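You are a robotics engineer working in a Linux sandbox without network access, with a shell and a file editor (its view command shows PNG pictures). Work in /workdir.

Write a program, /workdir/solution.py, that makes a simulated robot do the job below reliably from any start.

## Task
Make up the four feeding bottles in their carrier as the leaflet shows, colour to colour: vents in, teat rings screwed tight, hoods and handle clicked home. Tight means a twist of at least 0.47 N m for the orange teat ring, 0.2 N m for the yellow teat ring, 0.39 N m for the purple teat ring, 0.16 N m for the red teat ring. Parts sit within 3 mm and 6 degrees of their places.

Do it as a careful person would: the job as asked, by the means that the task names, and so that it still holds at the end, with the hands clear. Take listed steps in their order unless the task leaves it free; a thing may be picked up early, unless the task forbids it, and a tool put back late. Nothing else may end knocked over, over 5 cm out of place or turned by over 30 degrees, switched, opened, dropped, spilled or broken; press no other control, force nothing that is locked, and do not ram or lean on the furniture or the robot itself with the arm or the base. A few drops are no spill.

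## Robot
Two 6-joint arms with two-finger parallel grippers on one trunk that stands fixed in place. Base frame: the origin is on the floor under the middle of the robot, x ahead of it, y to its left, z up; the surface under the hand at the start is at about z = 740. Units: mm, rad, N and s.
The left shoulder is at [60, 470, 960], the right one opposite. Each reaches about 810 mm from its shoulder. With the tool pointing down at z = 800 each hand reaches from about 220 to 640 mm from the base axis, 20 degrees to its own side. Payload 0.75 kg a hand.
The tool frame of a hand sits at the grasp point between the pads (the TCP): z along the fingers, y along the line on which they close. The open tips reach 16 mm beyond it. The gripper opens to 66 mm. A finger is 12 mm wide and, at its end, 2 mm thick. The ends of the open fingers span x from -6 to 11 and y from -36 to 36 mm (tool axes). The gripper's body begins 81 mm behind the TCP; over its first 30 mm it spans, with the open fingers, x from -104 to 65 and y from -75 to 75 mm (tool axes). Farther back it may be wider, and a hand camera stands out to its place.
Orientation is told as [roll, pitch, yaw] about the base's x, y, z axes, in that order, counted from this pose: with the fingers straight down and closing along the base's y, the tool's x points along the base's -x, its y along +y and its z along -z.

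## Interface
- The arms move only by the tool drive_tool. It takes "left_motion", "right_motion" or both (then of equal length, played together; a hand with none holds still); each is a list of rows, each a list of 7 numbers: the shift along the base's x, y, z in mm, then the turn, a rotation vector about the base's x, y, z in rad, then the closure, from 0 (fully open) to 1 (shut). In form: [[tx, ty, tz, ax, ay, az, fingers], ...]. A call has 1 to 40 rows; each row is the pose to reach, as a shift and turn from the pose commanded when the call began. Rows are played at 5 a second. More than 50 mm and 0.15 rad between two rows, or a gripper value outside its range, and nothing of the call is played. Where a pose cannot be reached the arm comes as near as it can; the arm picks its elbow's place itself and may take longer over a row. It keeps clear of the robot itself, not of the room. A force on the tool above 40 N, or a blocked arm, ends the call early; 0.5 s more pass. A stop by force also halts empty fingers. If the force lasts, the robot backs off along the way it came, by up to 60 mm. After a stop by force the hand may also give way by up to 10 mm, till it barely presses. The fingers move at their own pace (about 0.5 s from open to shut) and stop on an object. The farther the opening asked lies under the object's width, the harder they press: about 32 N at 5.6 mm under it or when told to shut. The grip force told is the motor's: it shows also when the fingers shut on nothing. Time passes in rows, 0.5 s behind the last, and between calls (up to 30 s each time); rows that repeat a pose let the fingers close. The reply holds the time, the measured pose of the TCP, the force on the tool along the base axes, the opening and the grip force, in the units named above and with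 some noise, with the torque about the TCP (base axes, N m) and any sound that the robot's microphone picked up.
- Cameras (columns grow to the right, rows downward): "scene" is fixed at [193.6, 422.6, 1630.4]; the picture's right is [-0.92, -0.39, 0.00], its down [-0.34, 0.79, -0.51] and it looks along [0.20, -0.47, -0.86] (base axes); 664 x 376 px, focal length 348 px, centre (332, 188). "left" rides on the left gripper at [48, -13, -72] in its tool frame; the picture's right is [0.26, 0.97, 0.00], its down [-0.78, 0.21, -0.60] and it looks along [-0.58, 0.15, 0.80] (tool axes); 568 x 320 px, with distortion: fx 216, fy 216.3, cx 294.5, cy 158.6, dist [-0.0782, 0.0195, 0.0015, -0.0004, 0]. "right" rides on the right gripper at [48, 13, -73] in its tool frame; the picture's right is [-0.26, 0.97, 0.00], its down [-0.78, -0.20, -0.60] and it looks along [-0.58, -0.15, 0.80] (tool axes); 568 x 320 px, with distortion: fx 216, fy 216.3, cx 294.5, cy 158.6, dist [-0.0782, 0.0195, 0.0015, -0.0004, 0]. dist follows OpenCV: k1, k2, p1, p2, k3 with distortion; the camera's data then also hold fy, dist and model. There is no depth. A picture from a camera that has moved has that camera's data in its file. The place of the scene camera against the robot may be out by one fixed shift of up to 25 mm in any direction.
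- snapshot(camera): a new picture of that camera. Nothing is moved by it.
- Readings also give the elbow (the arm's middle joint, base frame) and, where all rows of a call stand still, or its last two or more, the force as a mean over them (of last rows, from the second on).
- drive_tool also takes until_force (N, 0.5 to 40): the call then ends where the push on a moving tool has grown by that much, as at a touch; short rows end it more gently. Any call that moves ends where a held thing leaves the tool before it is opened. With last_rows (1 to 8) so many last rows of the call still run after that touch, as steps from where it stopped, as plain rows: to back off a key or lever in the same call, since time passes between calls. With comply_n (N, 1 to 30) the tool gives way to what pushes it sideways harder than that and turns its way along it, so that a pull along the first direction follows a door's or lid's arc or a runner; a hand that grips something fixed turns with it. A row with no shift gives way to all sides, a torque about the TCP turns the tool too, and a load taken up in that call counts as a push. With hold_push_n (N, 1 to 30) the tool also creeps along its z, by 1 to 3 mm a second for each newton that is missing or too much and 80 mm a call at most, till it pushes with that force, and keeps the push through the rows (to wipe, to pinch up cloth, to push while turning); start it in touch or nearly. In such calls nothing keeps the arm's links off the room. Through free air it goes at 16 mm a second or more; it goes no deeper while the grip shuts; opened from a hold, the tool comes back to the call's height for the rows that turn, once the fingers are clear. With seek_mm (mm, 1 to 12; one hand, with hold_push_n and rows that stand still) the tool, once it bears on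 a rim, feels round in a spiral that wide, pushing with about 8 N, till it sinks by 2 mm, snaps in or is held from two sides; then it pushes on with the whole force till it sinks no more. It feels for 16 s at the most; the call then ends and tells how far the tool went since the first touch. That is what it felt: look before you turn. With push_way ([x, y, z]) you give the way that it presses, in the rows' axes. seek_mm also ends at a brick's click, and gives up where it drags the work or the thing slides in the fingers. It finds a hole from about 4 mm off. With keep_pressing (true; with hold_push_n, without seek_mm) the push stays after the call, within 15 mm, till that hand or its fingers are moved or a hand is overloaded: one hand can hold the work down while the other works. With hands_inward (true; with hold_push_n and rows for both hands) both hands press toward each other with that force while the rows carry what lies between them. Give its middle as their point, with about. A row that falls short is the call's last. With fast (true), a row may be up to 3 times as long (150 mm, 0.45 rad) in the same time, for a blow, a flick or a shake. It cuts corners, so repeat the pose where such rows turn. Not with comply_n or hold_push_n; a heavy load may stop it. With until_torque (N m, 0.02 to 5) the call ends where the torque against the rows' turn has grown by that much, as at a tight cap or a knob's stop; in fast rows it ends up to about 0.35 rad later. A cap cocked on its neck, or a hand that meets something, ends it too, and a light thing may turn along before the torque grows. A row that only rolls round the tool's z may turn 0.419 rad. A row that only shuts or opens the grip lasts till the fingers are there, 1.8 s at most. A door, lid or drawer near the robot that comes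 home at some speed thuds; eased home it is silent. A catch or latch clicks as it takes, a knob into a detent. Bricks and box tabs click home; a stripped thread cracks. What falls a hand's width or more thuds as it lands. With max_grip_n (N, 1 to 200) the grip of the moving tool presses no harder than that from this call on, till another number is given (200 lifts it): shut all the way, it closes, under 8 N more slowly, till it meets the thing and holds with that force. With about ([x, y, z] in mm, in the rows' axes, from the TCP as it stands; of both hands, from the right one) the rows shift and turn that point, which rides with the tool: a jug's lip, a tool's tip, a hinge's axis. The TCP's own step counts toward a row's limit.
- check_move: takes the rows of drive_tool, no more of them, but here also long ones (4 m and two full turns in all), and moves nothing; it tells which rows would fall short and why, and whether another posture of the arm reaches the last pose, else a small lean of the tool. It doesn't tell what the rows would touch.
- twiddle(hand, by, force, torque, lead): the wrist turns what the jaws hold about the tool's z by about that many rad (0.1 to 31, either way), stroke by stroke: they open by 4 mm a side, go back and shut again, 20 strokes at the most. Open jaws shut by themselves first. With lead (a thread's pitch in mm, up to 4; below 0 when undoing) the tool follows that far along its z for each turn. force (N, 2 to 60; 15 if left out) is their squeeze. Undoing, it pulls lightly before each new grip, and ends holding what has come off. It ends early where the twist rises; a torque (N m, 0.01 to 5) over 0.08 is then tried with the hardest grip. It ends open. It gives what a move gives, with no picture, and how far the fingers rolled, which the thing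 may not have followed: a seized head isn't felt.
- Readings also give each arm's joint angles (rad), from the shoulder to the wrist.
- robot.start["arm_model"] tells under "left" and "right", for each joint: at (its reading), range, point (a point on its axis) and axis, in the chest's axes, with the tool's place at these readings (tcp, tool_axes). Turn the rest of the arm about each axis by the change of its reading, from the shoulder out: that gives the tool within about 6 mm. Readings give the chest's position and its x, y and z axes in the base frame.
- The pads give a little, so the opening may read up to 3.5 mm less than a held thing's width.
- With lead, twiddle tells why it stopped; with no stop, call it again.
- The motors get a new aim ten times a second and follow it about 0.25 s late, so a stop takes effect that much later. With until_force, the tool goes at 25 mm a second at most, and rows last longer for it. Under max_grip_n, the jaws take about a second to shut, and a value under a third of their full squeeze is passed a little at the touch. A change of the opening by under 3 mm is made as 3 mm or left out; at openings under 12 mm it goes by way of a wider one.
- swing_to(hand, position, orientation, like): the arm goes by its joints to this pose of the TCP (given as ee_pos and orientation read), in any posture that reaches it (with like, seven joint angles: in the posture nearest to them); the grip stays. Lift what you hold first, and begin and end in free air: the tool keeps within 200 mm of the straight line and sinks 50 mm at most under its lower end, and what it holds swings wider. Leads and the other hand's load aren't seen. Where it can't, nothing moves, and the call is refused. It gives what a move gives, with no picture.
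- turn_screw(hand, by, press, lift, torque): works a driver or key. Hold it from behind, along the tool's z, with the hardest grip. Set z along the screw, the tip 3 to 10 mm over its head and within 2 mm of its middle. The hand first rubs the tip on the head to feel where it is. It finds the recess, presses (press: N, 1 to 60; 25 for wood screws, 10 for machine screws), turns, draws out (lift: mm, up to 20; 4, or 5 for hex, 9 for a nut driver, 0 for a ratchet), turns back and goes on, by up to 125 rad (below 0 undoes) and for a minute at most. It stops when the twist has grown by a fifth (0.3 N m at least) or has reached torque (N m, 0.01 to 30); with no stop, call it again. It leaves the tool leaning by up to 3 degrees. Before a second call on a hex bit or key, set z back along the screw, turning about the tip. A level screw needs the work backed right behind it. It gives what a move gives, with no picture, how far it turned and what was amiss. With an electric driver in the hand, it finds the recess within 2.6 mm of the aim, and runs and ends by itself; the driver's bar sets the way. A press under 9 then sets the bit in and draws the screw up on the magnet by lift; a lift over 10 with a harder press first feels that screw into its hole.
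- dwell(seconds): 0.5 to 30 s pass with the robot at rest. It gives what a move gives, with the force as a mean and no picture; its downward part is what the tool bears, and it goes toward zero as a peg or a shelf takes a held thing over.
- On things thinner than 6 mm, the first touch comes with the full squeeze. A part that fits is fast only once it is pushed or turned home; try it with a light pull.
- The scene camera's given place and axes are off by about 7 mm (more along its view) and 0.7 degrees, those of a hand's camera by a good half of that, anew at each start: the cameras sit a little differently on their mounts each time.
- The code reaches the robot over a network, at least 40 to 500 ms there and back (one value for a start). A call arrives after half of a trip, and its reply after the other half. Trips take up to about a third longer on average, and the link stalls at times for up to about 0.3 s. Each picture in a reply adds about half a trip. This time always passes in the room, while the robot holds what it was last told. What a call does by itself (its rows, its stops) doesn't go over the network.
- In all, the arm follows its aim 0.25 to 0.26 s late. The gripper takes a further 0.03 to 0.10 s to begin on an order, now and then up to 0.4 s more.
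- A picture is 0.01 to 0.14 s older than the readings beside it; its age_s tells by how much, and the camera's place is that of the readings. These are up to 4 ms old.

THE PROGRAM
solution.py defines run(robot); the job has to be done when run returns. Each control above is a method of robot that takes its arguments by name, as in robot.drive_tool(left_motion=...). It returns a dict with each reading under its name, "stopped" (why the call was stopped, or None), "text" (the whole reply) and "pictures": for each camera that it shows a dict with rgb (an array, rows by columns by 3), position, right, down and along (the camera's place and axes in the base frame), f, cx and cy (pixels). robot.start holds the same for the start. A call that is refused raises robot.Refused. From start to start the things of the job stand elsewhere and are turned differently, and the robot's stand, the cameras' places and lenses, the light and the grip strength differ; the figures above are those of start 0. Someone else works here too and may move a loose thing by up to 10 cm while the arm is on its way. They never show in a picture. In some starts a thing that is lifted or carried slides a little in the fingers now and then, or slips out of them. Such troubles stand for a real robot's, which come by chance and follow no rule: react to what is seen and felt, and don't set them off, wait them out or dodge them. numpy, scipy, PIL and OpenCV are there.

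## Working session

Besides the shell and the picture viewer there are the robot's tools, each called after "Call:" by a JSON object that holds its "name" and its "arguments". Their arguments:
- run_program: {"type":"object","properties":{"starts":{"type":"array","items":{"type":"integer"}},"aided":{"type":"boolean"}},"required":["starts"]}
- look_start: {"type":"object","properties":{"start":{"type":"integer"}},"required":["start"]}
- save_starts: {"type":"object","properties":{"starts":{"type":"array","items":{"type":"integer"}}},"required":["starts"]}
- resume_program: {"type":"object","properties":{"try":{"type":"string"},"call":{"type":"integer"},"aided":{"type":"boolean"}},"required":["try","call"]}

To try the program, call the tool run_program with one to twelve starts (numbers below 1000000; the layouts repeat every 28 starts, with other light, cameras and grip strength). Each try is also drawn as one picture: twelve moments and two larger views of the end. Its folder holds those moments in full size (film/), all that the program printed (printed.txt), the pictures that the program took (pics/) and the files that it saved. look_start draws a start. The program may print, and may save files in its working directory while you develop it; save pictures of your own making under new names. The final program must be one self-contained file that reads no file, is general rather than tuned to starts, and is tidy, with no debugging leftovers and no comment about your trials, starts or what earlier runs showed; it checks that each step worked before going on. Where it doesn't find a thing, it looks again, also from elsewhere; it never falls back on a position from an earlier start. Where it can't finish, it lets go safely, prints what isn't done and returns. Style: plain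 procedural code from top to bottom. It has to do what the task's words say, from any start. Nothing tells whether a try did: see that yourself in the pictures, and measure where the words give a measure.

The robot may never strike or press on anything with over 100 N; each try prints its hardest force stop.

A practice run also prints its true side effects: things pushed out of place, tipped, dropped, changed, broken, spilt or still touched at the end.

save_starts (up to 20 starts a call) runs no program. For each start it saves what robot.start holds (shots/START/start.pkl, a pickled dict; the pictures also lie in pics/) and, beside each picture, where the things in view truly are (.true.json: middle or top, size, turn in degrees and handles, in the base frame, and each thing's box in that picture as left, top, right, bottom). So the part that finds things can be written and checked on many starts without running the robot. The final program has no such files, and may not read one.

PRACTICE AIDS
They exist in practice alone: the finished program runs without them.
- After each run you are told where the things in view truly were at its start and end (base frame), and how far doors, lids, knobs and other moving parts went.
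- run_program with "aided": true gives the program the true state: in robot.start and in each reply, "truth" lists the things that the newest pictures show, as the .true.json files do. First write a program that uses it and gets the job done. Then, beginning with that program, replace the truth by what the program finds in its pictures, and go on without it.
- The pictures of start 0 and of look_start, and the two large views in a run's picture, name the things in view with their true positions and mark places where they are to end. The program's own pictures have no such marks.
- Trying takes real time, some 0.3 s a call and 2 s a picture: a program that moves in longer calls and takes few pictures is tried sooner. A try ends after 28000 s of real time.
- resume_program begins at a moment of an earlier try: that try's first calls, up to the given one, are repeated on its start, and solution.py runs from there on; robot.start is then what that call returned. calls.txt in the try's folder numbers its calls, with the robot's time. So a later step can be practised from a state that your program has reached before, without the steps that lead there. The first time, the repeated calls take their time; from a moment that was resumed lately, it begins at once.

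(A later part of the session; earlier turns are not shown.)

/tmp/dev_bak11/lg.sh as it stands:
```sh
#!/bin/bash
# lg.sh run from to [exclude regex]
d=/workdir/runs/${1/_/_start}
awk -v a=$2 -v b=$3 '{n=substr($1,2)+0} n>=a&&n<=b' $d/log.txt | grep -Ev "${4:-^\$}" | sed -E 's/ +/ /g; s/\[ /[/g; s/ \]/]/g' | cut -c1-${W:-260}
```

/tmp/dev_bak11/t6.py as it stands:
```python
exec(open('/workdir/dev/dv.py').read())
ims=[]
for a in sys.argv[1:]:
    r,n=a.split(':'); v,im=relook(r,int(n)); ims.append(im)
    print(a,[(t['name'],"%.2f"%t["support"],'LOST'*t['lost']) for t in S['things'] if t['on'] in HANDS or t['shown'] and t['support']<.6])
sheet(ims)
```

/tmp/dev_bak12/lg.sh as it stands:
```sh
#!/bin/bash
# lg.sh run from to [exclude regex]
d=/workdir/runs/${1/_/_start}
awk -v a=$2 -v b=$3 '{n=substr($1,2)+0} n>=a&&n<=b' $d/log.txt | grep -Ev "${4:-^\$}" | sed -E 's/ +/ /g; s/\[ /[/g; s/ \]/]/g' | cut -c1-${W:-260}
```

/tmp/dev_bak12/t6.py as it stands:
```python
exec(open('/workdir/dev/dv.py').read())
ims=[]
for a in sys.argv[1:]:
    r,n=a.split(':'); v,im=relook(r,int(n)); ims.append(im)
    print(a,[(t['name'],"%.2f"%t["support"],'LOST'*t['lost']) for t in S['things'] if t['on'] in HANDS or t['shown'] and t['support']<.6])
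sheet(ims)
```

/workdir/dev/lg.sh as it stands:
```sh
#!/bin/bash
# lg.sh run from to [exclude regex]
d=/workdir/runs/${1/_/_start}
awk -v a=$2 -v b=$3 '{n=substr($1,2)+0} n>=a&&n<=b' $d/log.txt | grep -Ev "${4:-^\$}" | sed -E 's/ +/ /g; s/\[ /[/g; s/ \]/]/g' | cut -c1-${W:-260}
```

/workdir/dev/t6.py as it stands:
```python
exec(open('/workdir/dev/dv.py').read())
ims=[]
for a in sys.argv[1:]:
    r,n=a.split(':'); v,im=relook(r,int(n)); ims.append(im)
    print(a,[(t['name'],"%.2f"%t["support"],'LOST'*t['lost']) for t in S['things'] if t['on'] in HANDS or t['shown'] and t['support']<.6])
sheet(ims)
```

View /workdir/v/a.png

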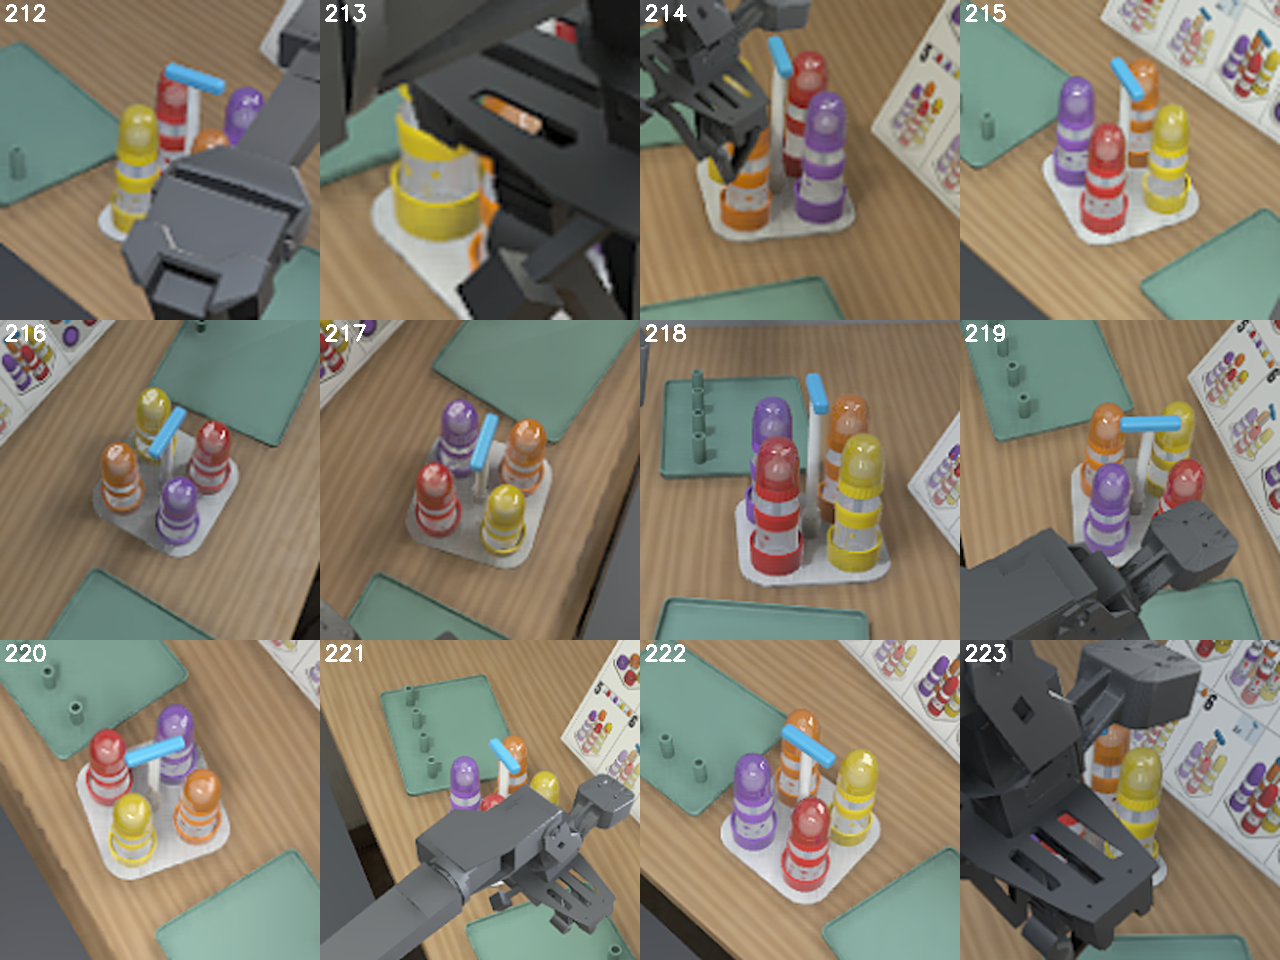

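```bash
cd /workdir/dev; W=140 ./lg.sh 045_221 91 101 'settle|lower'; echo; W=210 ./lg.sh 045_214 236 282 'lower'; echo; W=140 ./lg.sh 045_215 712 745; echo; W=140 ./lg.sh 045_222 160 186 'settle'; python3 t6.py 045_221:96
```

```text
[91 124] shut l 35.1 33.3
[93 125] look l 0.2s ok4 oB*8(1,0,1|0)
[93 125] place left carrier [-45. 45. 6.] False
[96 131] lose yellow hood
[96 131] look l 0.3s ok11 yH!5(0,0,-744|0) oB*8(0,1,3|-1)
[97 131] look r 0.2s ok6 yH!0(0,0,-744|0) oB*9(0,1,0|-1)

[239 344] look l 0.1s ok1 V8(0,2,-2|-1)
[240 346] pick FAILED
[242 348] look l 0.1s ok3 V9(2,2,-3|3)
[244 352] look l 0.2s ok3 V8(1,1,-2|2)
[244 352] grip h48 tilt 100 flip 1
[244 352] pick left vent 26 5
[246 360] look l 0.1s ok1 V7(1,2,-3|1)
[250 364] look l 0.2s ok1 V8(0,2,-2|-1)
[251 366] !! drive left hand out of reach, approached as far as the arm can: row 2 (row 2: the arm would meet the robot's body; short by 4.0 mm and 0.017 rad)
[252 368] pick FAILED
[254 370] look l 0.2s ok3 V9(3,2,-3|2)
[256 374] look l 0.2s ok3 V8(1,1,-2|2)
[256 374] grip h48 tilt 100 flip 1
[256 374] pick left vent 26 8
[258 382] look l 0.1s ok1 V8(1,2,-3|1)
[262 386] look l 0.1s ok1 V8(1,2,-1|-1)
[263 388] !! drive left hand out of reach, approached as far as the arm can: row 3 (row 3: the arm would meet the robot's body; short by 8.0 mm and 0.052 rad)
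[264 390] pick FAILED
[266 392] look l 0.2s ok3 V9(2,2,-2|3)
[268 395] look l 0.2s ok3 V9(1,1,-2|2)
[268 395] grip h48 tilt 100 flip 0
[268 395] pick left vent 25 10
[270 404] look l 0.2s ok2 V9(3,1,-1|3)
[274 409] look l 0.2s ok2 V9(2,0,2|7)
[278 414] shut l 8.3 33.2
[280 416] look l 0.2s ok2 V*7(2,0,2|5)
[280 416] place left None [392.6 166.3 749.]
[282 419] look l 0.2s ok5 V*9(2,0,1|6)

[712 1069] shut r 46.5 32.0
[713 1070] lean -10 [-1.4 -1.4 -1.6] [-0.5 -0.5 9.] True
[714 1072] lean -18 [-2.5 -2.6 -2.2] [-2. -1.8 16.7] True
[715 1074] !! drive heard: snap
[715 1074] lean -24 [-2.4 -2.8 -3.] [-4.1 -5.5 20.9] True
[718 1078] confirm orange hood [0. 0. 14.] right
[719 1078] look r 0.3s ok5 oH8(-2,-1,0|1)
[720 1078] look l 0.3s ok11 
[720 1078] seen at [-0.3 -0.8 -1.2] [0.2 0.4]
[720 1078] put_down left
[720 1078] put_down right
[720 1078] click_hood purple hood
[720 1078] grip h14 tilt 30 flip 0
[720 1078] pick right purple hood 5 56
[722 1087] look r 0.2s ok3 
[726 1090] look r 0.2s ok3 
[730 1096] shut r 44.7 9.7
[732 1098] look r 0.2s ok1 pH*4(0,0,-1|2)
[732 1098] place right purple ring [0. 0. 14.] True
[732 1098] place FAILED
[732 1098] place right purple ring [0. 0. 14.] True
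[732 1098] place FAILED
[732 1098] put_down right
[733 1098] look r 0.2s ok1 pH*4(0,1,-1|3)
[733 1098] place right None [511.7 -159.5 744.]
[735 1108] look r 0.2s ok3 pH*6(0,-1,-1|-3)
[738 1112] lower 4 [2.4 1.9 2.9] [-4.5 -3.7 1.6] True
[739 1113] lower -0 [0.3 0.3 1.1] [0.1 1.7 3.2] True
[742 1116] look r 0.2s ok3 
[742 1116] grip h14 tilt 40 flip 1
[742 1116] pick right purple hood 8 55
[744 1124] look r 0.2s ok2 

[160 196] lower 61 [0.4 1.1 -0.7] [0.7 -2.1 2.3] True
[161 199] lower 9 [1.3 0.5 -0.8] [0.3 -0.8 2.6] True
[164 203] confirm vent [0. 0. 41.5] left
[165 203] look l 0.2s ok11 
[166 203] look r 0.2s ok9 
[166 203] seen at [0.8 0.4 0.7] [-0.3 -0.]
[166 203] put_down left
[166 203] put_down right
[166 203] fit_vent red bottle
[166 203] search fn [438. 274. 744.]
[168 208] look l 0.2s ok6 V9(1,2,-2|-1)
[170 212] look l 0.2s ok14 
[170 212] grip h48 tilt 100 flip 1
[170 212] pick left vent 26 2
[172 221] look l 0.1s ok3 
[176 224] look l 0.1s ok3 V9(1,1,-2|1)
[178 227] shut l 8.8 30.0
[180 229] look l 0.2s ok2 V*8(1,3,-1|0) V3(3,2,0|1) V9(0,4,0|1)
[180 229] place left None [483.7 382.6 749.]
[180 229] place FAILED
[180 229] place left None [452.1 277. 749.]
[182 238] look l 0.1s ok3 V*6(0,2,-1|-1) V6(3,1,1|0)
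[185 242] lower 24 [2.7 -1.1 2.4] [-5. 3.3 1.2] True
[186 244] lower -0 [-0.2 -1.3 1.1] [0.8 0. 2.] True
045_221:96 [('yellow hood', '0.50', 'LOST'), ('orange bottle', '0.90', '')]
```

View /workdir/v/a.png

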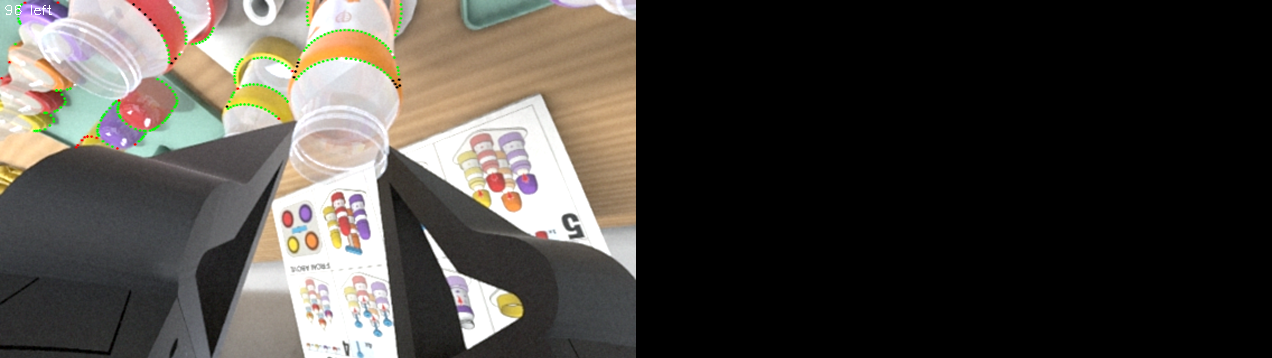

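```bash
cd /workdir/dev; ls; wc -l p*.py; cat mk.sh; cat p4_find.py
```

```text
audit.py
cal_006_start25.pkl
cal_006_start26.pkl
cal_006_start3.pkl
cal_b006_start25.pkl
cal_b006_start26.pkl
cal_b006_start3.pkl
car.py
ck.py
dbg.py
dry.py
dryall.sh
dryh.py
dv.py
e1.py
e2.py
ed.py
ends.py
eng.py
ev.sh
fit0.py
kin.py
knock.py
lg.sh
lk.py
lk2.py
mk.sh
mon.sh
mont.py
old_cal.py
p1_base.py
p2_things.py
p3_vision.py
p4_find.py
p5_plan.py
p6_motion.py
p7_survey.py
p8_carry.py
p9_ring.py
p9_z.py
replay.py
rpall.sh
t1.py
t10.py
t10_0.pkl
t10_1.pkl
t11.py
t12.py
t13.py
t14.py
t15.py
t16.py
t17.py
t18.py
t19.py
t2.py
t20.py
t21.py
t22.py
t23.py
t24.py
t25.py
t26.py
t27.py
t28.py
t29.py
t3.pkl
t3.py
t30.py
t31.py
t32.py
t33.py
t34.py
t35.py
t36.py
t37.py
t38.py
t39.py
t4.py
t40.py
t41.py
t42.py
t43.py
t44.py
t45.py
t46.py
t47.py
t48.py
t49.py
t5.py
t50.py
t51.py
t52.py
t53.py
t54.py
t55.py
t56.py
t57.py
t58.py
t59.py
t6.py
t60.py
t61.py
t62.py
t63.py
t64.py
t65.py
t66.py
t67.py
t68.py
t7.py
t8.py
t9.pkl
t9.py
tail.py
vox.npy
x1.py
x10.py
x11.py
x12.py
x13.py
x14.py
x2.py
x20.py
x21.py
x22.py
x23.py
x24.py
x3.py
x4.py
x5.py
x6.py
x7.py
x8.py
x9.py
xlib.py
   211 p1_base.py
   197 p2_things.py
   403 p3_vision.py
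   239 p4_find.py
   252 p5_plan.py
   215 p6_motion.py
   110 p7_survey.py
   395 p8_carry.py
   254 p9_ring.py
   115 p9_z.py
  2391 total
#!/bin/bash
# mk.sh [extra files]: builds solution.py
cd /workdir; cat dev/p[0-9]_*.py "$@" > solution.py; python3 -m py_compile solution.py


# ---------------------------------------------------------------- finding things

# How a thing can come to rest: the tilt of its axis and the height of its foot over the floor.
RESTS = {'socket': [(0, 0)], 'bottle': [(0, 0), (1.571, 24.8)], 'vent': [(0, 0), (1.39, 5)], 'ring': [(0, 0), (1.85, 23)],
         'hood': [(0, 0), (3.142, 48), (1.65, 22.5)], 'handle': [(0, 0), (1.571, 8)]}
# How unsure the pose of a thing is: held, slid in the fingers, just set on its seat, and not sitting right.
IN_HAND = np.array([2.0, 0.4, 2.0, 0.6, 2.5, 0.6])
SLID = np.array([12.0, 1.0, 12.0, 1.2, 9.0, 1.2])
SEATED = np.array([1.0, 1.0, 2.0, 2.0, 2.0, 3.0])
UNSEATED = np.array([4.0, 4.0, 3.0, 5.0, 5.0, 5.0])


def upright(thing):
    return where(thing)[2, 2] > 0.95


def lies(thing):
    return thing['on'] is None and not upright(thing)


def doubt(thing, xy):
    """How unsure the pose of a loose thing is when its place is known to xy."""
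    if thing['kind'] == 'handle' or not upright(thing):
        tilt = 1.5 if upright(thing) else 6.0
        return np.array([xy, xy, tilt / 2, tilt, tilt, min(xy, 15) + 3])
    return standing(xy, xy * 0.6 if thing['kind'] == 'carrier' else 0.0)


def mistaken(view, thing):
    """A ring and a hood have much the same outline, but only the ring is pale in its middle."""
    loose = thing['kind'] == 'ring' and thing['on'] is None or thing['kind'] == 'hood' and thing['on'] not in HANDS and not thing['home']
    if not (loose and upright(thing) and thing['support'] > 0.3):
        return False
    bodies, eye = bodies_of(S['things']), camera(view)[:3, 3]
    X = apply(where(thing), np.mgrid[-5:6:5, -5:6:5, 28:37:4].reshape(3, -1).T)
    _, shades, owner = cast(bodies, eye, np.array([unit(point - eye) for point in X]))
    uv, shade = pixels(view, X), SHADES.index(thing['colour'])
    plain = np.array([body[0] is thing for body in bodies] + [False])[owner] & (sample(view['hidden'], uv, 1.0) < 0.3)
    return plain.mean() > 0.7 and abs((sample(view['maps'][shade], uv) - 0.7 * (shades == shade))[plain].mean()) > 0.45


def refit(view, thing, pose, sigma):
    """Tries a new pose for a thing, which is kept if the picture bears it out."""
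    saved, P, before = save_state(), S['P'].copy(), [dict(t) for t in S['things']]
    held = thing['on'] in HANDS
    put(thing, thing['on'] if held else None, pose, np.zeros(6))
    loosen(thing, sigma if np.ndim(sigma) else doubt(thing, sigma))
    absorb(view, family(thing))
    share = 0.7 if thing['on'] == OTHER[view['hand']] else 0.55
    if any(t['support'] > share and t['points'] >= (22 if held else 12) for t in family(thing)) and not mistaken(view, thing):
        thing['lost'] = False
        return True
    for t, old in zip(S['things'], before):
        t.update(old)
    S['P'] = P
    set_state(saved, np.zeros(len(P)))
    return False


def refit_held(view, thing):
    """Seeks a thing that has slid or turned in the fingers, also where it was gripped."""
    tries = [(frame(R=rot_y(turn)) @ thing['pose'], SLID) for turn in (0, 0.17, -0.17, 0.35, -0.35, 0.7, -0.7)]
    gripped = inverse(grip_poses(thing)[thing['grip']])
    for pose, sigma in [(thing['pose'], 2 * IN_HAND), *tries[:1], (gripped, SLID), *tries[1:]]:
        if refit(view, thing, tool(thing['on']) @ pose, sigma):
            break


def lay_down(thing):
    """Takes into account that a lying thing touches the table or a tray."""
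    T = where(thing)
    balls = lining(thing, T)
    heights = balls[:, 2] - balls[:, 3] - floor_under(balls[:, :3])
    lowest = heights.argmin()
    J = (lever(balls[lowest, :3] - T[:3, 3]) @ thing_jacobian(thing))[2]
    gain = S['P'] @ J / (J @ S['P'] @ J + 2.5 ** 2 + max(heights[lowest], 0) ** 2)
    set_state(save_state(), -gain * heights[lowest])
    S['P'] -= np.outer(gain, J @ S['P'])


def point_right(view, bottle):
    """A bottle's band looks the same from both ends; the long end is where the picture is pale."""
    poses = where(bottle), where(bottle) @ frame(142.7 * UP, rot_y(np.pi))
    a, b = ((render(view, [(None, bottle['pieces'][0], pose)])[1] >= 0) & (view['open'] > 0) for pose in poses)
    pale = [view['small'][SHADES.index('white')][mask] for mask in (a & ~b, b & ~a)]
    if min(map(len, pale)) > 40 and pale[1].mean() > pale[0].mean() + 0.25:
        put(bottle, None, poses[1], doubt(bottle, 3))


def best_rest(view, blob, kind, colour, shade, anyhow):
    """The pose at which a kind of thing best explains a patch of colour, and how well."""
    pieces = shape(kind, colour)
    tinted = pieces[0]['profile'][np.nonzero(pieces[0]['shades'] == shade)[0][:, None] + (0, 1)].reshape(-1, 2)
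    middle = apply(pieces[0]['place'], (0, 0, np.average(tinted[:, 1], weights=tinted[:, 0] + 1)))
    centre = np.argwhere(blob).mean(0)[::-1] * STRIDE
    reach = 4 + 0.25 * STRIDE * np.ptp(np.argwhere(blob), axis=0).max()
    best = (0.0, None)
    for tilt, height in RESTS[kind][:None if anyhow else 1]:
        for yaw in np.arange(0, 6.28, 0.262) if 0 < tilt < 3 else np.arange(0, 3.14, 0.262) if kind == 'handle' else [0.0]:
            R = rot_z(yaw) @ rot_y(tilt)
            level, uv = floor_under(on_level(view, centre, TRAY + 20)) + height + R[2] @ middle, centre
            for _ in range(3):
                pose = frame(on_level(view, uv, level) - R @ middle, R)
                mask = render(view, [(None, part, pose @ part['place']) for part in pieces])[1] == shade
                if not 0.3 < (mask * view['open']).sum() / blob.sum() < 3:
                    break
                score, shift, share = match_mask(view, mask, shade, reach)
                uv = uv + shift
                if share > 0.6 and score - 0.08 * (tilt > 0) > best[0]:
                    best = (score - 0.08 * (tilt > 0), frame(on_level(view, uv, level) - R @ middle, R))
                if norm(shift) < 5 or score < 0.4:
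                    break
    return best


def on_a_tray(view, point):
    if 'trays' not in view:
        view['trays'] = np.zeros(view['open'].shape, np.uint8)
        green = cv2.morphologyEx(np.uint8(view['small'][SHADES.index('green')] > 0.5), cv2.MORPH_CLOSE, np.ones((5, 5), np.uint8))
        for contour in cv2.findContours(green, cv2.RETR_EXTERNAL, cv2.CHAIN_APPROX_SIMPLE)[0]:
            if cv2.contourArea(contour) > 400:
                cv2.fillConvexPoly(view['trays'], cv2.convexHull(contour), 1)
    return sample(view['trays'].astype(np.float32), pixels(view, point[None]) / STRIDE)[0] > 0.3


def off_the_leaflet(point):
    """The leaflet's drawings look like parts that stand behind it."""
    x, y, _ = apply(inverse(S['desk']), point)
    return x < (175 if abs(y) < 260 else 280)


def wanted_kinds(colour):
    """The kinds of thing of a colour whose place isn't known."""
    counts = {'vent': 4, 'handle': 1} if colour is None else {'bottle': 1, 'ring': 1, 'hood': 1}
    kinds = [kind for kind, n in counts.items() if sum(not t['lost'] for t in things(kind, colour)) < n]
    return kinds + ['socket'] * (colour is not None and all(t['lost'] for t in things('carrier')))


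def carrier_pose(sockets):
    """The pose of the carrier that fits at least three of the sockets found."""
    best = (2, None)
    for colour, a in sockets:
        for other, b in sockets:
            if other != colour:
                d, e = b - a, np.subtract(SOCKETS[other], SOCKETS[colour])
                R = rot_z(np.arctan2(d[1], d[0]) - np.arctan2(e[1], e[0]))
                pose = frame(np.r_[((a + b) / 2)[:2] - R[:2, :2] @ (SOCKETS[colour] + e / 2), TABLE], R)
                best = max(best, (len({c for c, p in sockets if norm(apply(pose, (*SOCKETS[c], 0)) - p) < 14}), pose), key=lambda o: o[0])
    return best[1]


def enter(view, kind, colour, pose):
    """Takes up a thing that was found, as a new one or as the lost one."""
    lost = [t for t in things(kind, colour) if t['lost']]
    if lost:
        thing = min(lost, key=lambda t: norm(where(t)[:3, 3] - pose[:3, 3]))
        if refit(view, thing, pose, 12.0):
            loosen(thing, np.r_[3 * UP, 0, 0, 0])
        return
    thing = add_thing(kind, colour, pose, np.zeros(6))
    if not refit(view, thing, pose, 12.0 if 'desk' in S else 40.0):
        drop_thing(thing)


def find_on_seats(view):
    """A lost part may have fallen onto what it belongs on."""
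    for kind, under, seat in (('bottle', 'carrier', None), ('vent', 'bottle', VENT_SEAT), ('ring', 'bottle', shifted(RING_SEAT, 5 * UP)),
                              ('hood', 'ring', shifted(HOOD_SEAT, 3 * UP))):
        for thing, base in product(things(kind), things(under)):
            free = under == 'carrier' or thing['colour'] in (None, base['colour']) and not (part_on(base, kind) or part_on(base, 'ring'))
            if thing['lost'] and free and upright(base) and not root_of(base)['lost']:
                pose = where(base) @ (socket_seat(thing['colour']) if seat is None else seat)
                if refit(view, thing, pose, np.array([1.5, 1.5, 2.5, 4, 4, 0])):
                    put(thing, base, where(thing), SEATED)


def discover(view):
    """Looks for missing things among the patches of colour that nothing explains."""
    find_on_seats(view)
    if not any(wanted_kinds(colour) for colour in COLOURS + (None,)):
        return
    bodies = bodies_of([t for t in S['things'] if not t['lost']])
    shades = render(view, bodies)[1]
    sockets = []
    for shade, colour in enumerate(COLOURS + (None,)):
        explained = cv2.dilate(np.uint8(shades == shade), np.ones((5, 5), np.uint8))
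        count, labels = cv2.connectedComponents(np.uint8(view['small'][shade] * view['open'] > 0.5) * (1 - explained))
        found = []
        for blob in (labels == k for k in range(1, count) if wanted_kinds(colour)):
            spot = on_level(view, np.argwhere(blob).mean(0)[::-1] * STRIDE, TRAY + 30)
            if blob.sum() >= 14 and 150 < spot[0] < 900 and abs(spot[1]) < 750:
                sight = spot - camera(view)[:3, 3]
                close = norm(sight) < 520 and unit(sight)[2] < -0.42
                fits = [(*best_rest(view, blob, kind, colour, shade, close and ('desk' in S or kind == 'vent')), kind)
                        for kind in wanted_kinds(colour)]
                found.append(max(fits, key=lambda fit: fit[0]))
        for score, pose, kind in sorted((fit for fit in found if fit[0] > 0.45), key=lambda fit: -fit[0]):
            if kind == 'socket':
                sockets.append((colour, pose[:3, 3]))
            elif kind in wanted_kinds(colour):
                foot = apply(pose, (0, 0, 50 * (kind == 'vent')))
                if off_the_leaflet(foot) if 'desk' in S else on_a_tray(view, foot):
                    enter(view, kind, colour, pose)
    pose = carrier_pose(sockets)
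    if pose is not None:
        enter(view, 'carrier', None, pose)


def look(hand):
    """Takes a picture with a hand's camera and brings all that it shows up to date."""
    view = make_view(hand, S['robot'].snapshot(camera=hand)['pictures'][hand])
    for arm in HANDS:
        forget_posture(arm)
    if S[hand]['mounted'] < 2 and view['opening'] > 63:
        S[hand]['mounted'] += calibrate_mount(view)
    for thing in S['things']:
        if thing['on'] is None or thing['on'] in HANDS:
            loosen(thing, 0.03 * doubt(thing, 5) if thing['on'] is None else 0.15 * IN_HAND)
    absorb(view, S['things'])
    for thing in S['things'][:]:
        support = max(t['support'] for t in family(thing))
        if mistaken(view, thing):
            lose(thing)
        elif support > 0.5:
            thing['lost'] = False
        elif thing['shown'] and support < 0.3 and thing['on'] is None:
            thing['lost'] = not (refit(view, thing, where(thing), 5.0) or refit(view, thing, where(thing), 35.0))
        doubted = thing['support'] < 0.3 if thing['on'] == hand else thing['on'] == OTHER[hand] and support < 0.5
        if doubted and (thing['shown'] or slid(thing) > 9):
            refit_held(view, thing)
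    discover(view)
    for thing in S['things']:
        if lies(thing) and thing['support'] > 0.5:
            lay_down(thing)
            if thing['kind'] == 'bottle':
                point_right(view, thing)
    return view
```

```bash
cd /workdir/dev; cat p8_carry.py
```

```text
# ---------------------------------------------------------------- taking and placing

# Grips: height on the thing's axis, depth beyond the TCP, width there, opening beforehand, tilts of the hand in degrees.
GRIPS = {'bottle': [(74, 3, 49.6, 66, [88]), (106, 10, 36, 58, range(0, 61, 10)), (70, 4, 49.6, 66, range(0, 61, 15))],
         'capped': [(74, 3, 49.6, 66, [88]), (106, 10, 47, 66, range(0, 61, 10)), (70, 4, 49.6, 66, range(30, 61, 15))],
         'vent': [(73, 8, 35.8, 52, range(0, 101, 10)), (48, 11, 10, 23, [60, 80, 100]), (28, 12, 10, 23, [80, 100])],
         'ring': [(7, 12, 47, 64, range(0, 101, 10))],
         'hood': [(14, 8, 44.5, 60, range(0, 131, 10))],
         'handle': [(187, 8, 16, 40, range(0, 91, 10)), (158, 12, 14, 32, [45, 55, 65]), (146, 12, 14, 32, [35, 45]), (100, 12, 14, 32, [90])]}
TOP_HEAVY = ('vent', 'handle')
# How far over its seat a thing is let go or pressed, and by how much it may stop short of that.
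LAST_STEPS = {'bottle': (-0.5, 4.5), 'vent': (9, 9), 'hood': (4, 9), 'handle': (1, 4.5)}
# How far a seated thing may be off: sideways, in degrees, and upward while it is not pressed home.
LEEWAY = {'bottle': (3.5, 4, 0), 'vent': (3.5, 7, 0), 'ring': (3, 5, 0), 'hood': (3, 8, 6), 'handle': (5, 5, 4)}


def grips_of(thing):
    """Rows of: height, depth, width, opening, tilt, flip."""
    kind = 'capped' if thing['kind'] == 'bottle' and any(t['kind'] == 'ring' for t in riders(thing)) else thing['kind']
    return np.array([(*grip[:4], np.radians(tilt), flip) for grip in GRIPS[kind] for tilt in grip[4] for flip in (0, 1) if tilt or not flip])


def grip_poses(thing):
    """The tool's pose in the thing's axes, for each grip and azimuth."""
    height, depth, _, _, tilt, flip = grips_of(thing).T[..., None]
    R = tool_axes(AZIMUTHS, tilt, flip)
    pad = 0.0 if thing['kind'] == 'ring' else 3.0
    return frame(UP * height[..., None] - pad * R[..., 0] - depth[..., None] * R[..., 2], R)


def grip_costs(hand, thing, pose):
    """The cost of taking or leaving the thing at a pose, for each grip and azimuth."""
    grips, tools = grips_of(thing), grip_poses(thing)
    if norm(pose[:3, 3] - S[hand]['shoulder']) > 900:
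        return np.full(tools.shape[:2], np.inf)
    wide, width = (np.repeat(grips[:, k], len(AZIMUTHS)) for k in (3, 2))
    cost = rate(hand, thing, pose, tools.reshape(-1, 4, 4), wide, width)[0].reshape(tools.shape[:2])
    T = pose @ tools
    cost = cost + 0.8 * np.arccos(np.clip(-T[..., 2, 2], -1, 1)) + 12 * np.abs(T[..., 2, 1]) * (pose[2, 2] < 0.9)
    if thing['kind'] == 'handle':
        cost[(grips[:, :1] > 180) & (np.abs(np.cos(AZIMUTHS)) > 0.01)] = np.inf
    return cost


def leaving_costs(hand, thing, pose):
    """The same for a place where the thing may be turned as suits the arm."""
    cost = grip_costs(hand, thing, pose)
    if thing['kind'] == 'handle':
        return np.minimum(cost, np.roll(cost, len(AZIMUTHS) // 2, 1))
    return np.broadcast_to(cost.min(1, keepdims=True), cost.shape)


def spots_for(thing, lying):
    """Free places on and between the trays where a thing can stand, or lie, while it is gripped anew."""
    if lying and part_on(thing, 'vent') and not part_on(thing, 'ring'):
        return []
    tilt, height = next(rest for rest in RESTS[thing['kind']] if (0 < rest[0] < 3) == lying)
    left, right = where(the('tray', 'left')), where(the('tray', 'right'))
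    points = [apply(left, (50, y, 0)) for y in (0, -70, 70)] + [apply(right, (-20, y, 0)) for y in (0, 70, -70)]
    if not lying:
        points += [apply(left, (x, y, 0)) for x in (72, 40, 5) for y in (-100, 100, -33, 33)]
        points += [apply(right, (x, y, 0)) for x in (-62, 20) for y in ROW[::-1]] + [apply(right, (75, y, 0)) for y in (85, -85)]
        points += [share * apply(left, (x, -140, 0)) + (1 - share) * apply(right, (x, 140, 0)) for share in (0.15, 0.85, 0.3, 0.7, 0.5) for x in (-75, 0)]
    solids, spots = solids_but(thing), []
    for point, yaw in product(points, np.arange(0, 6.28, 0.785 if lying else 7)):
        R = rot_z(yaw) @ rot_y(tilt)
        spot = frame(np.r_[point[:2] - R[:2, 2] * thing['bulk'][-1, 2] / 2, floor_under(point) + height], R)
        if gaps(lining(thing, spot), solids).min() > 6 and norm(twist(where(thing), spot)[:3]) > 30:
            spots.append(spot)
    return spots


def holding(hand):
    """Whether the fingers still have the thing, which may have slid till they caught a narrower part of it."""
    thing, opening = held_by(hand), S[hand]['opening']
    if thing is not None and opening < thing['width'] - 7:
        corners = [(abs(2 * r - opening - 1.5), z) for t in family(thing)
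                   for r, z in np.concatenate([part['profile'] for part in t['pieces']]) + (0, (inverse(where(thing)) @ where(t))[2, 3])]
        misfit, height = min([corner for corner in corners if corner[1] > thing['height']], default=(np.inf, 0))
        if misfit < 6 and opening > 10 and S['reply'][hand + '_grip_force'] > 4:
            put(thing, hand, where(thing) @ frame((thing['height'] - height) * UP), SLID)
            thing.update(height=height, width=opening + 1.5)
        else:
            lose(thing)
    return held_by(hand) is not None


def slid(thing):
    """How far a held thing has moved in the fingers."""
    point = UP * grips_of(thing)[thing['grip'][0], 0]
    return norm(apply(grip_poses(thing)[thing['grip']] @ thing['pose'], point) - point)


def in_the_way(other, lines):
    return clearance(other, S[other]['q'][None], OPEN, arm_solids(OTHER[other], lines))[0] < 5


def approach(hand, goal, lines):
    """Takes an arm to a posture, the other one out of its way and clear of the postures that will follow."""
    if in_the_way(OTHER[hand], lines):
        rest(OTHER[hand])
    return travel(hand, goal) or (not bumped(hand) and rest(OTHER[hand]) and travel(hand, goal))


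def watch(hand, point, lines, turn=None):
    """Takes an empty hand to where its camera sees a point, clear of the other arm's postures."""
    Y = apply(inverse(true_camera(hand, S[hand]['q'])), point)
    in_view = norm(Y) < 480 and abs(Y[0]) < 0.5 * Y[2] and -0.55 < Y[1] / Y[2] < -0.27
    if not (held_by(hand) or in_view and turn is None):
        travel(hand, viewpoint(hand, point, 370, heading(outward(hand, point) + (turn or 0)) * 0.81 - UP * 0.58, lines))


def pick(hand, thing, grip, azimuth):
    """Takes a thing with one of its grips and lifts it free."""
    height, _, width, wide = grips_of(thing)[grip, :4]
    G = grip_poses(thing)[grip, azimuth]
    planned = where(thing)
    lines = rate(hand, thing, planned, G[None], wide, width)[1][0]
    set_opening(hand, wide)
    if not approach(hand, lines[3], lines[[0, 3, 6]]):
        return False
    for back in (BACK, 22):
        loosen(thing, doubt(thing, 3 if back == BACK else 1))
        look(hand)
        if thing['lost'] or norm(twist(planned @ G, where(thing) @ G)[:3]) > 12:
            move(hand, backed(tool(hand), BACK - back))
            return False
        T = backed(where(thing) @ G, 22 * (back == BACK))
        if not move(hand, T, step=20 if back == BACK else 9) or settle(hand, T, 1.0, 2) > 8 or bumped(hand):
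            move(hand, backed(where(thing) @ G, BACK))
            return False
    lift, before = lift_for(thing, where(thing)), where(thing)
    ease(hand)
    set_grip(hand, 0, max_grip_n=12 if thing['kind'] == 'hood' else 200)
    if abs(S[hand]['opening'] - width + 1.5) > 5:
        set_grip(hand, wide)
        move(hand, backed(tool(hand), BACK))
        loosen(thing, doubt(thing, 10))
        look(hand)
        return False
    pose = inverse(tool(hand)) @ before
    point, axis = apply(pose, UP * height), pose[:3, 2]
    R = swing(axis, axis * (1, 0, 1)) @ pose[:3, :3]
    if thing['on'] is not None:
        loosen(root_of(thing), doubt(root_of(thing), 1.5))
    put(thing, hand, tool(hand) @ frame(point * (1, 0, 1) - R[:, 2] * height, R), IN_HAND * 0.6)
    thing.update(grip=(grip, azimuth), height=height, width=width, wide=wide, home=False)
    move(hand, shifted(tool(hand), UP * lift), step=12)
    if holding(hand):
        look(hand)
    return holding(hand)


def let_go(hand, on, pose, sigma):
    thing = held_by(hand)
    set_grip(hand, thing['wide'])
    put(thing, on, pose, sigma)
    move(hand, backed(tool(hand), BACK), step=15)


def ways_to(hand, on, seat):
    """For each turn of the held thing about its axis at a seat: the turn, its cost and the postures of its lines.

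    On a free spot, fingers that reach a little below the thing may be the first to touch."""
    thing = held_by(hand)
    turns = frame(R=rot_z(np.array([0, np.pi]) if thing['kind'] == 'handle' else AZIMUTHS))
    for up in (0,) if on else (0, 5):
        cost, lines = rate(hand, thing, shifted(base_pose(on) @ seat, up * UP), turns @ inverse(thing['pose']), thing['wide'], thing['width'])
        if np.isfinite(cost).any():
            break
    return turns, cost + 4 * up, lines


def hover(hand, on, seat):
    """Brings the held thing over its seat. Gives the tool's pose as a function of the thing's height over the seat."""
    thing = held_by(hand)
    turns, cost, lines = ways_to(hand, on, seat)
    k = (cost + 0.2 * np.abs(lines[:, 0] - S[hand]['q']).sum(1)).argmin()
    if not (np.isfinite(cost[k]) and approach(hand, lines[k, 6], lines[k, [0, 3, 6]]) and holding(hand)):
        return None
    return lambda height: shifted(base_pose(on) @ seat @ turns[k], UP * height) @ inverse(thing['pose']) if held_by(hand) else tool(hand)


def aim_at(hand, aim, height, on, deep=False):
    """Looks with both hands and sets the held thing right at a height over its seat.

    Where the seat lies deep between the bottles, the other hand looks along both lanes between them."""
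    thing, other = held_by(hand), OTHER[hand]
    lines = joints_for(hand, np.array([aim(0), backed(aim(0), BACK), aim(height / 2), aim(height + 5)]), S[hand]['q'][4])
    point = (aim(height + (80 if deep else 13)) @ thing['pose'])[:3, 3]
    lane = (np.arctan2(*where(on)[1::-1, 0]) - outward(other, point)) % (np.pi / 2)
    turns = sorted((lane, lane - np.pi / 2) if deep else (0.6, -0.6),
                   key=lambda turn: abs(heading(outward(other, point) + turn) @ tool(hand)[:3, 1]))
    watch(other, point, lines, turns[0] if deep else None)
    loosen(thing, IN_HAND * 0.7)
    loosen(root_of(on), doubt(root_of(on), 1.5))
    if deep:
        look(other)
        watch(other, point, lines, turns[1])
        turns = [turns[1] / 2]
    for _ in range(3):
        look(hand)
        look(other)
        while thing['support'] < 0.4 and turns and holding(hand) and not held_by(other):
            watch(other, point, lines, turns.pop())
            look(other)
        off = twist(tool(hand), aim(height))
        if root_of(on)['lost'] or not holding(hand) or norm(off[:3]) > 30:
            return False
        settle(hand, aim(height))
        if norm(off[:2]) < 3 and norm(off[3:5]) < 2:
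            break
    return holding(hand)


def line_up(hand, aim, height):
    """Friction makes a hand stray as it starts down, so it comes down to a height again and again till the held thing's foot arrives in line.

    Gives the aim that did so."""
    thing, shift = held_by(hand), np.zeros(3)
    for k in range(8):
        move(hand, shifted(aim(height + 10), shift))
        move(hand, shifted(aim(height), shift), step=6, free=False)
        off = (where(thing) - aim(0) @ thing['pose'])[:3, 3] * (1, 1, 0)
        if not holding(hand) or norm(off) < 1.3 + 0.15 * k:
            break
        shift -= 0.6 * off
    return lambda height: shifted(aim(height), shift)


def lower(hand, aim, height, step=6, short=4.5):
    """Lowers the held thing; tells whether it got there."""
    moved = move(hand, aim(height), step=step, free=False)
    return moved and tool(hand)[2, 3] - aim(height)[2, 3] < short and holding(hand)


def went_in(hand, aim):
    """Looks whether the foot of the held thing is in its seat."""
    thing = held_by(hand)
    loosen(thing, IN_HAND)
    look(hand)
    look(OTHER[hand])
    return holding(hand) and thing['support'] > 0.4 and norm((where(thing) - aim(0) @ thing['pose'])[:2, 3]) < 7


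def place(hand, on, seat, click=False):
    """Puts the held thing on a seat, which is given in the axes of the thing that it goes on, or on a free spot."""
    thing = held_by(hand)
    lift, entry = lift_for(thing, base_pose(on) @ seat), lift_for(thing, base_pose(on) @ seat, 3) - 12
    last, short = LAST_STEPS[thing['kind']] if on else (-0.5, 8)
    deep = on is not None and thing['kind'] == 'handle'
    aim = hover(hand, on, seat)
    if aim is None or deep and not (aim_at(hand, aim, lift, on) and move(hand, aim(entry + 12), step=15) and holding(hand)):
        return False
    S['snapped'] = False
    for _ in range(3):
        if on is None:
            look(hand)
            settle(hand, aim(entry + 6), 1.2, 2)
        elif not aim_at(hand, aim, entry + 7, on, deep):
            break
        if lower(hand, line_up(hand, aim, entry + 4) if deep else aim, max(entry - 9, last)) and lower(hand, aim, last, 10, short):
            settle(hand, aim(last), 1.5, 1)
            if click and holding(hand):
                set_grip(hand, 0, max_grip_n=200)
                thing['home'] = push_home(hand, aim(last - 3), (10, 18, 24, 28))
            if holding(hand) and (thing['home'] or not deep or went_in(hand, aim)):
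                pose = aim(0) @ thing['pose']
                if on is None:
                    let_go(hand, None, shifted(pose, (where(thing) - pose)[:3, 3] * (1, 1, 0)), np.zeros(6))
                else:
                    let_go(hand, on, pose, SEATED)
                loosen(root_of(thing), doubt(root_of(thing), 2))
                return True
        move(hand, shifted(tool(hand), UP * (aim(entry + 10) - tool(hand))[2, 3]), step=12)
        if not holding(hand):
            return False
    if deep and holding(hand):
        move(hand, shifted(tool(hand), UP * (lift - entry)), step=15)
    return False


def best_grip(costs):
    """The cost, hand, grip and azimuth of the cheapest entry."""
    return min(((cost.min(), hand, *np.unravel_index(cost.argmin(), cost.shape)) for hand, cost in costs.items()), key=lambda o: o[0])


def best_detour(thing, first, wanted):
    """The cheapest way by a spot: its cost, the first hand, grip and azimuth, and the spot."""
    best = (np.inf,)
    for lying in (False, True)[thing['kind'] in TOP_HEAVY:]:
        for spot in spots_for(thing, lying):
            if best[0] < (12 if lying else 6):
                break
            there = {hand: leaving_costs(hand, thing, spot) for hand in HANDS}
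            onward = best_grip({hand: there[hand] + wanted[hand] for hand in HANDS})[0]
            cost, *how = best_grip({hand: there[hand] + first[hand] for hand in HANDS})
            best = min(best, (cost + min(onward, 40 + 20 * lying) + 3 + 3 * lying, *how, spot), key=lambda o: o[0])
    return best


def take(thing, wanted):
    """Gets a thing into a hand with a grip for which wanted(hand) tells a finite cost; gives that hand."""
    refused = {hand: np.zeros(grip_poses(thing).shape[:2]) for hand in HANDS}
    unsure = False
    for _ in range(8):
        if thing['on'] in HANDS:
            holding(thing['on'])
        if thing['lost'] and (not search(lambda: not thing['lost'], where(thing)[:3, 3]) or thing['on'] is not None):
            return None
        if thing['on'] is None and (unsure or lies(thing)):
            inspect(thing)
            if thing['lost']:
                continue
        onward = {hand: wanted(hand) for hand in HANDS}
        if thing['on'] in HANDS:
            first = {hand: refused[hand] + np.inf for hand in HANDS}
            first[thing['on']][thing['grip']] = 0
        else:
            first = {hand: grip_costs(hand, thing, where(thing)) + refused[hand] + (np.inf if held_by(hand) else 0) for hand in HANDS}
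        plan = (*best_grip({hand: first[hand] + onward[hand] for hand in HANDS}), None)
        if plan[0] > 9 and not (thing['on'] in HANDS and np.isfinite(plan[0])):
            plan = min(plan, best_detour(thing, first, onward), key=lambda o: o[0])
        if not np.isfinite(plan[0]):
            if unsure or thing['on'] is not None:
                return None
            unsure = True
            continue
        _, hand, grip, azimuth, spot = plan
        if thing['on'] != hand and not pick(hand, thing, grip, azimuth):
            refused[hand][grip, np.arange(azimuth - 2, azimuth + 3) % len(AZIMUTHS)] += 2
        elif spot is None:
            return hand
        elif place(hand, None, spot):
            look(hand)
    return None


def confirm(thing, seat, hand):
    """Looks whether a thing sits on its seat; if not, it counts as loose. One that was heard to snap in has only to be near it."""
    seen = 0
    for k, (viewer, turn) in enumerate(((hand, None), (OTHER[hand], None), (hand, 0.0), (hand, 1.0), (hand, -1.0))):
        if turn is None:
            look(viewer)
        elif not view_from(viewer, apply(where(thing), UP * thing['bulk'][-1, 2]), 220, turn, 0.7):
            continue
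        seen += thing['support'] > 0.5
        if seen and k > 0:
            break
    shift, tilt, proud = LEEWAY[thing['kind']]
    top, height = UP * thing['bulk'][-1, 2], thing['pose'][2, 3] - seat[2, 3]
    turn = np.arcsin(min(abs(thing['pose'][:3, 0] @ seat[:3, 1]), 1)) * (thing['kind'] == 'handle')
    misfit = max(norm((apply(thing['pose'], top) - apply(seat, top))[:2]) / (shift + 1.5), height / (shift + proud), -height / (shift + 3),
                 np.degrees(max(angle(thing['pose'][:3, 2], seat[:3, 2]), turn)) / tilt)
    if misfit < 3 if thing['home'] else seen and misfit < 1:
        pose = frame(seat[:3, 3] + UP * np.clip(height, 0, proud), swing(thing['pose'][:3, 2], seat[:3, 2]) @ thing['pose'][:3, :3])
        put(thing, thing['on'], base_pose(thing['on']) @ pose, standing(0.7))
        thing['home'] |= thing['kind'] in ('bottle', 'vent')
        return True
    put(thing, None, where(thing), UNSEATED)
    thing.update(lost=not seen, home=False)
    return False


def put_down(hand):
    """Stands or lays what a hand holds on a free spot."""
    if not holding(hand):
        return True
    look(hand)
    thing = held_by(hand)
    spots = [(ways_to(hand, None, spot)[1].min() + (8 if lying else 30 * (thing['kind'] in TOP_HEAVY)), spot)
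             for lying in (False, True) for spot in spots_for(thing, lying)]
    for cost, spot in sorted(spots, key=lambda o: o[0])[:4]:
        if np.isfinite(cost) and holding(hand) and place(hand, None, spot):
            look(hand)
    return held_by(hand) is None


def bring(thing, on, seat, click=False):
    """Takes a thing from wherever it is and seats it; where that fails twice, it is gripped anew."""
    if thing['on'] is on and confirm(thing, seat, nearer_hand(where(thing)[:3, 3])):
        return True
    for attempt in range(5):
        if root_of(on)['lost'] and not search(lambda: not root_of(on)['lost'], where(on)[:3, 3]):
            return False
        hand = take(thing, lambda hand: leaving_costs(hand, thing, where(on) @ seat))
        if hand is None:
            return False
        if place(hand, on, seat, click) and confirm(thing, seat, hand):
            return True
        if attempt % 2 and holding(hand) and (thing['kind'] != 'handle' or slid(thing) > 6):
            put_down(hand)
    return False
```

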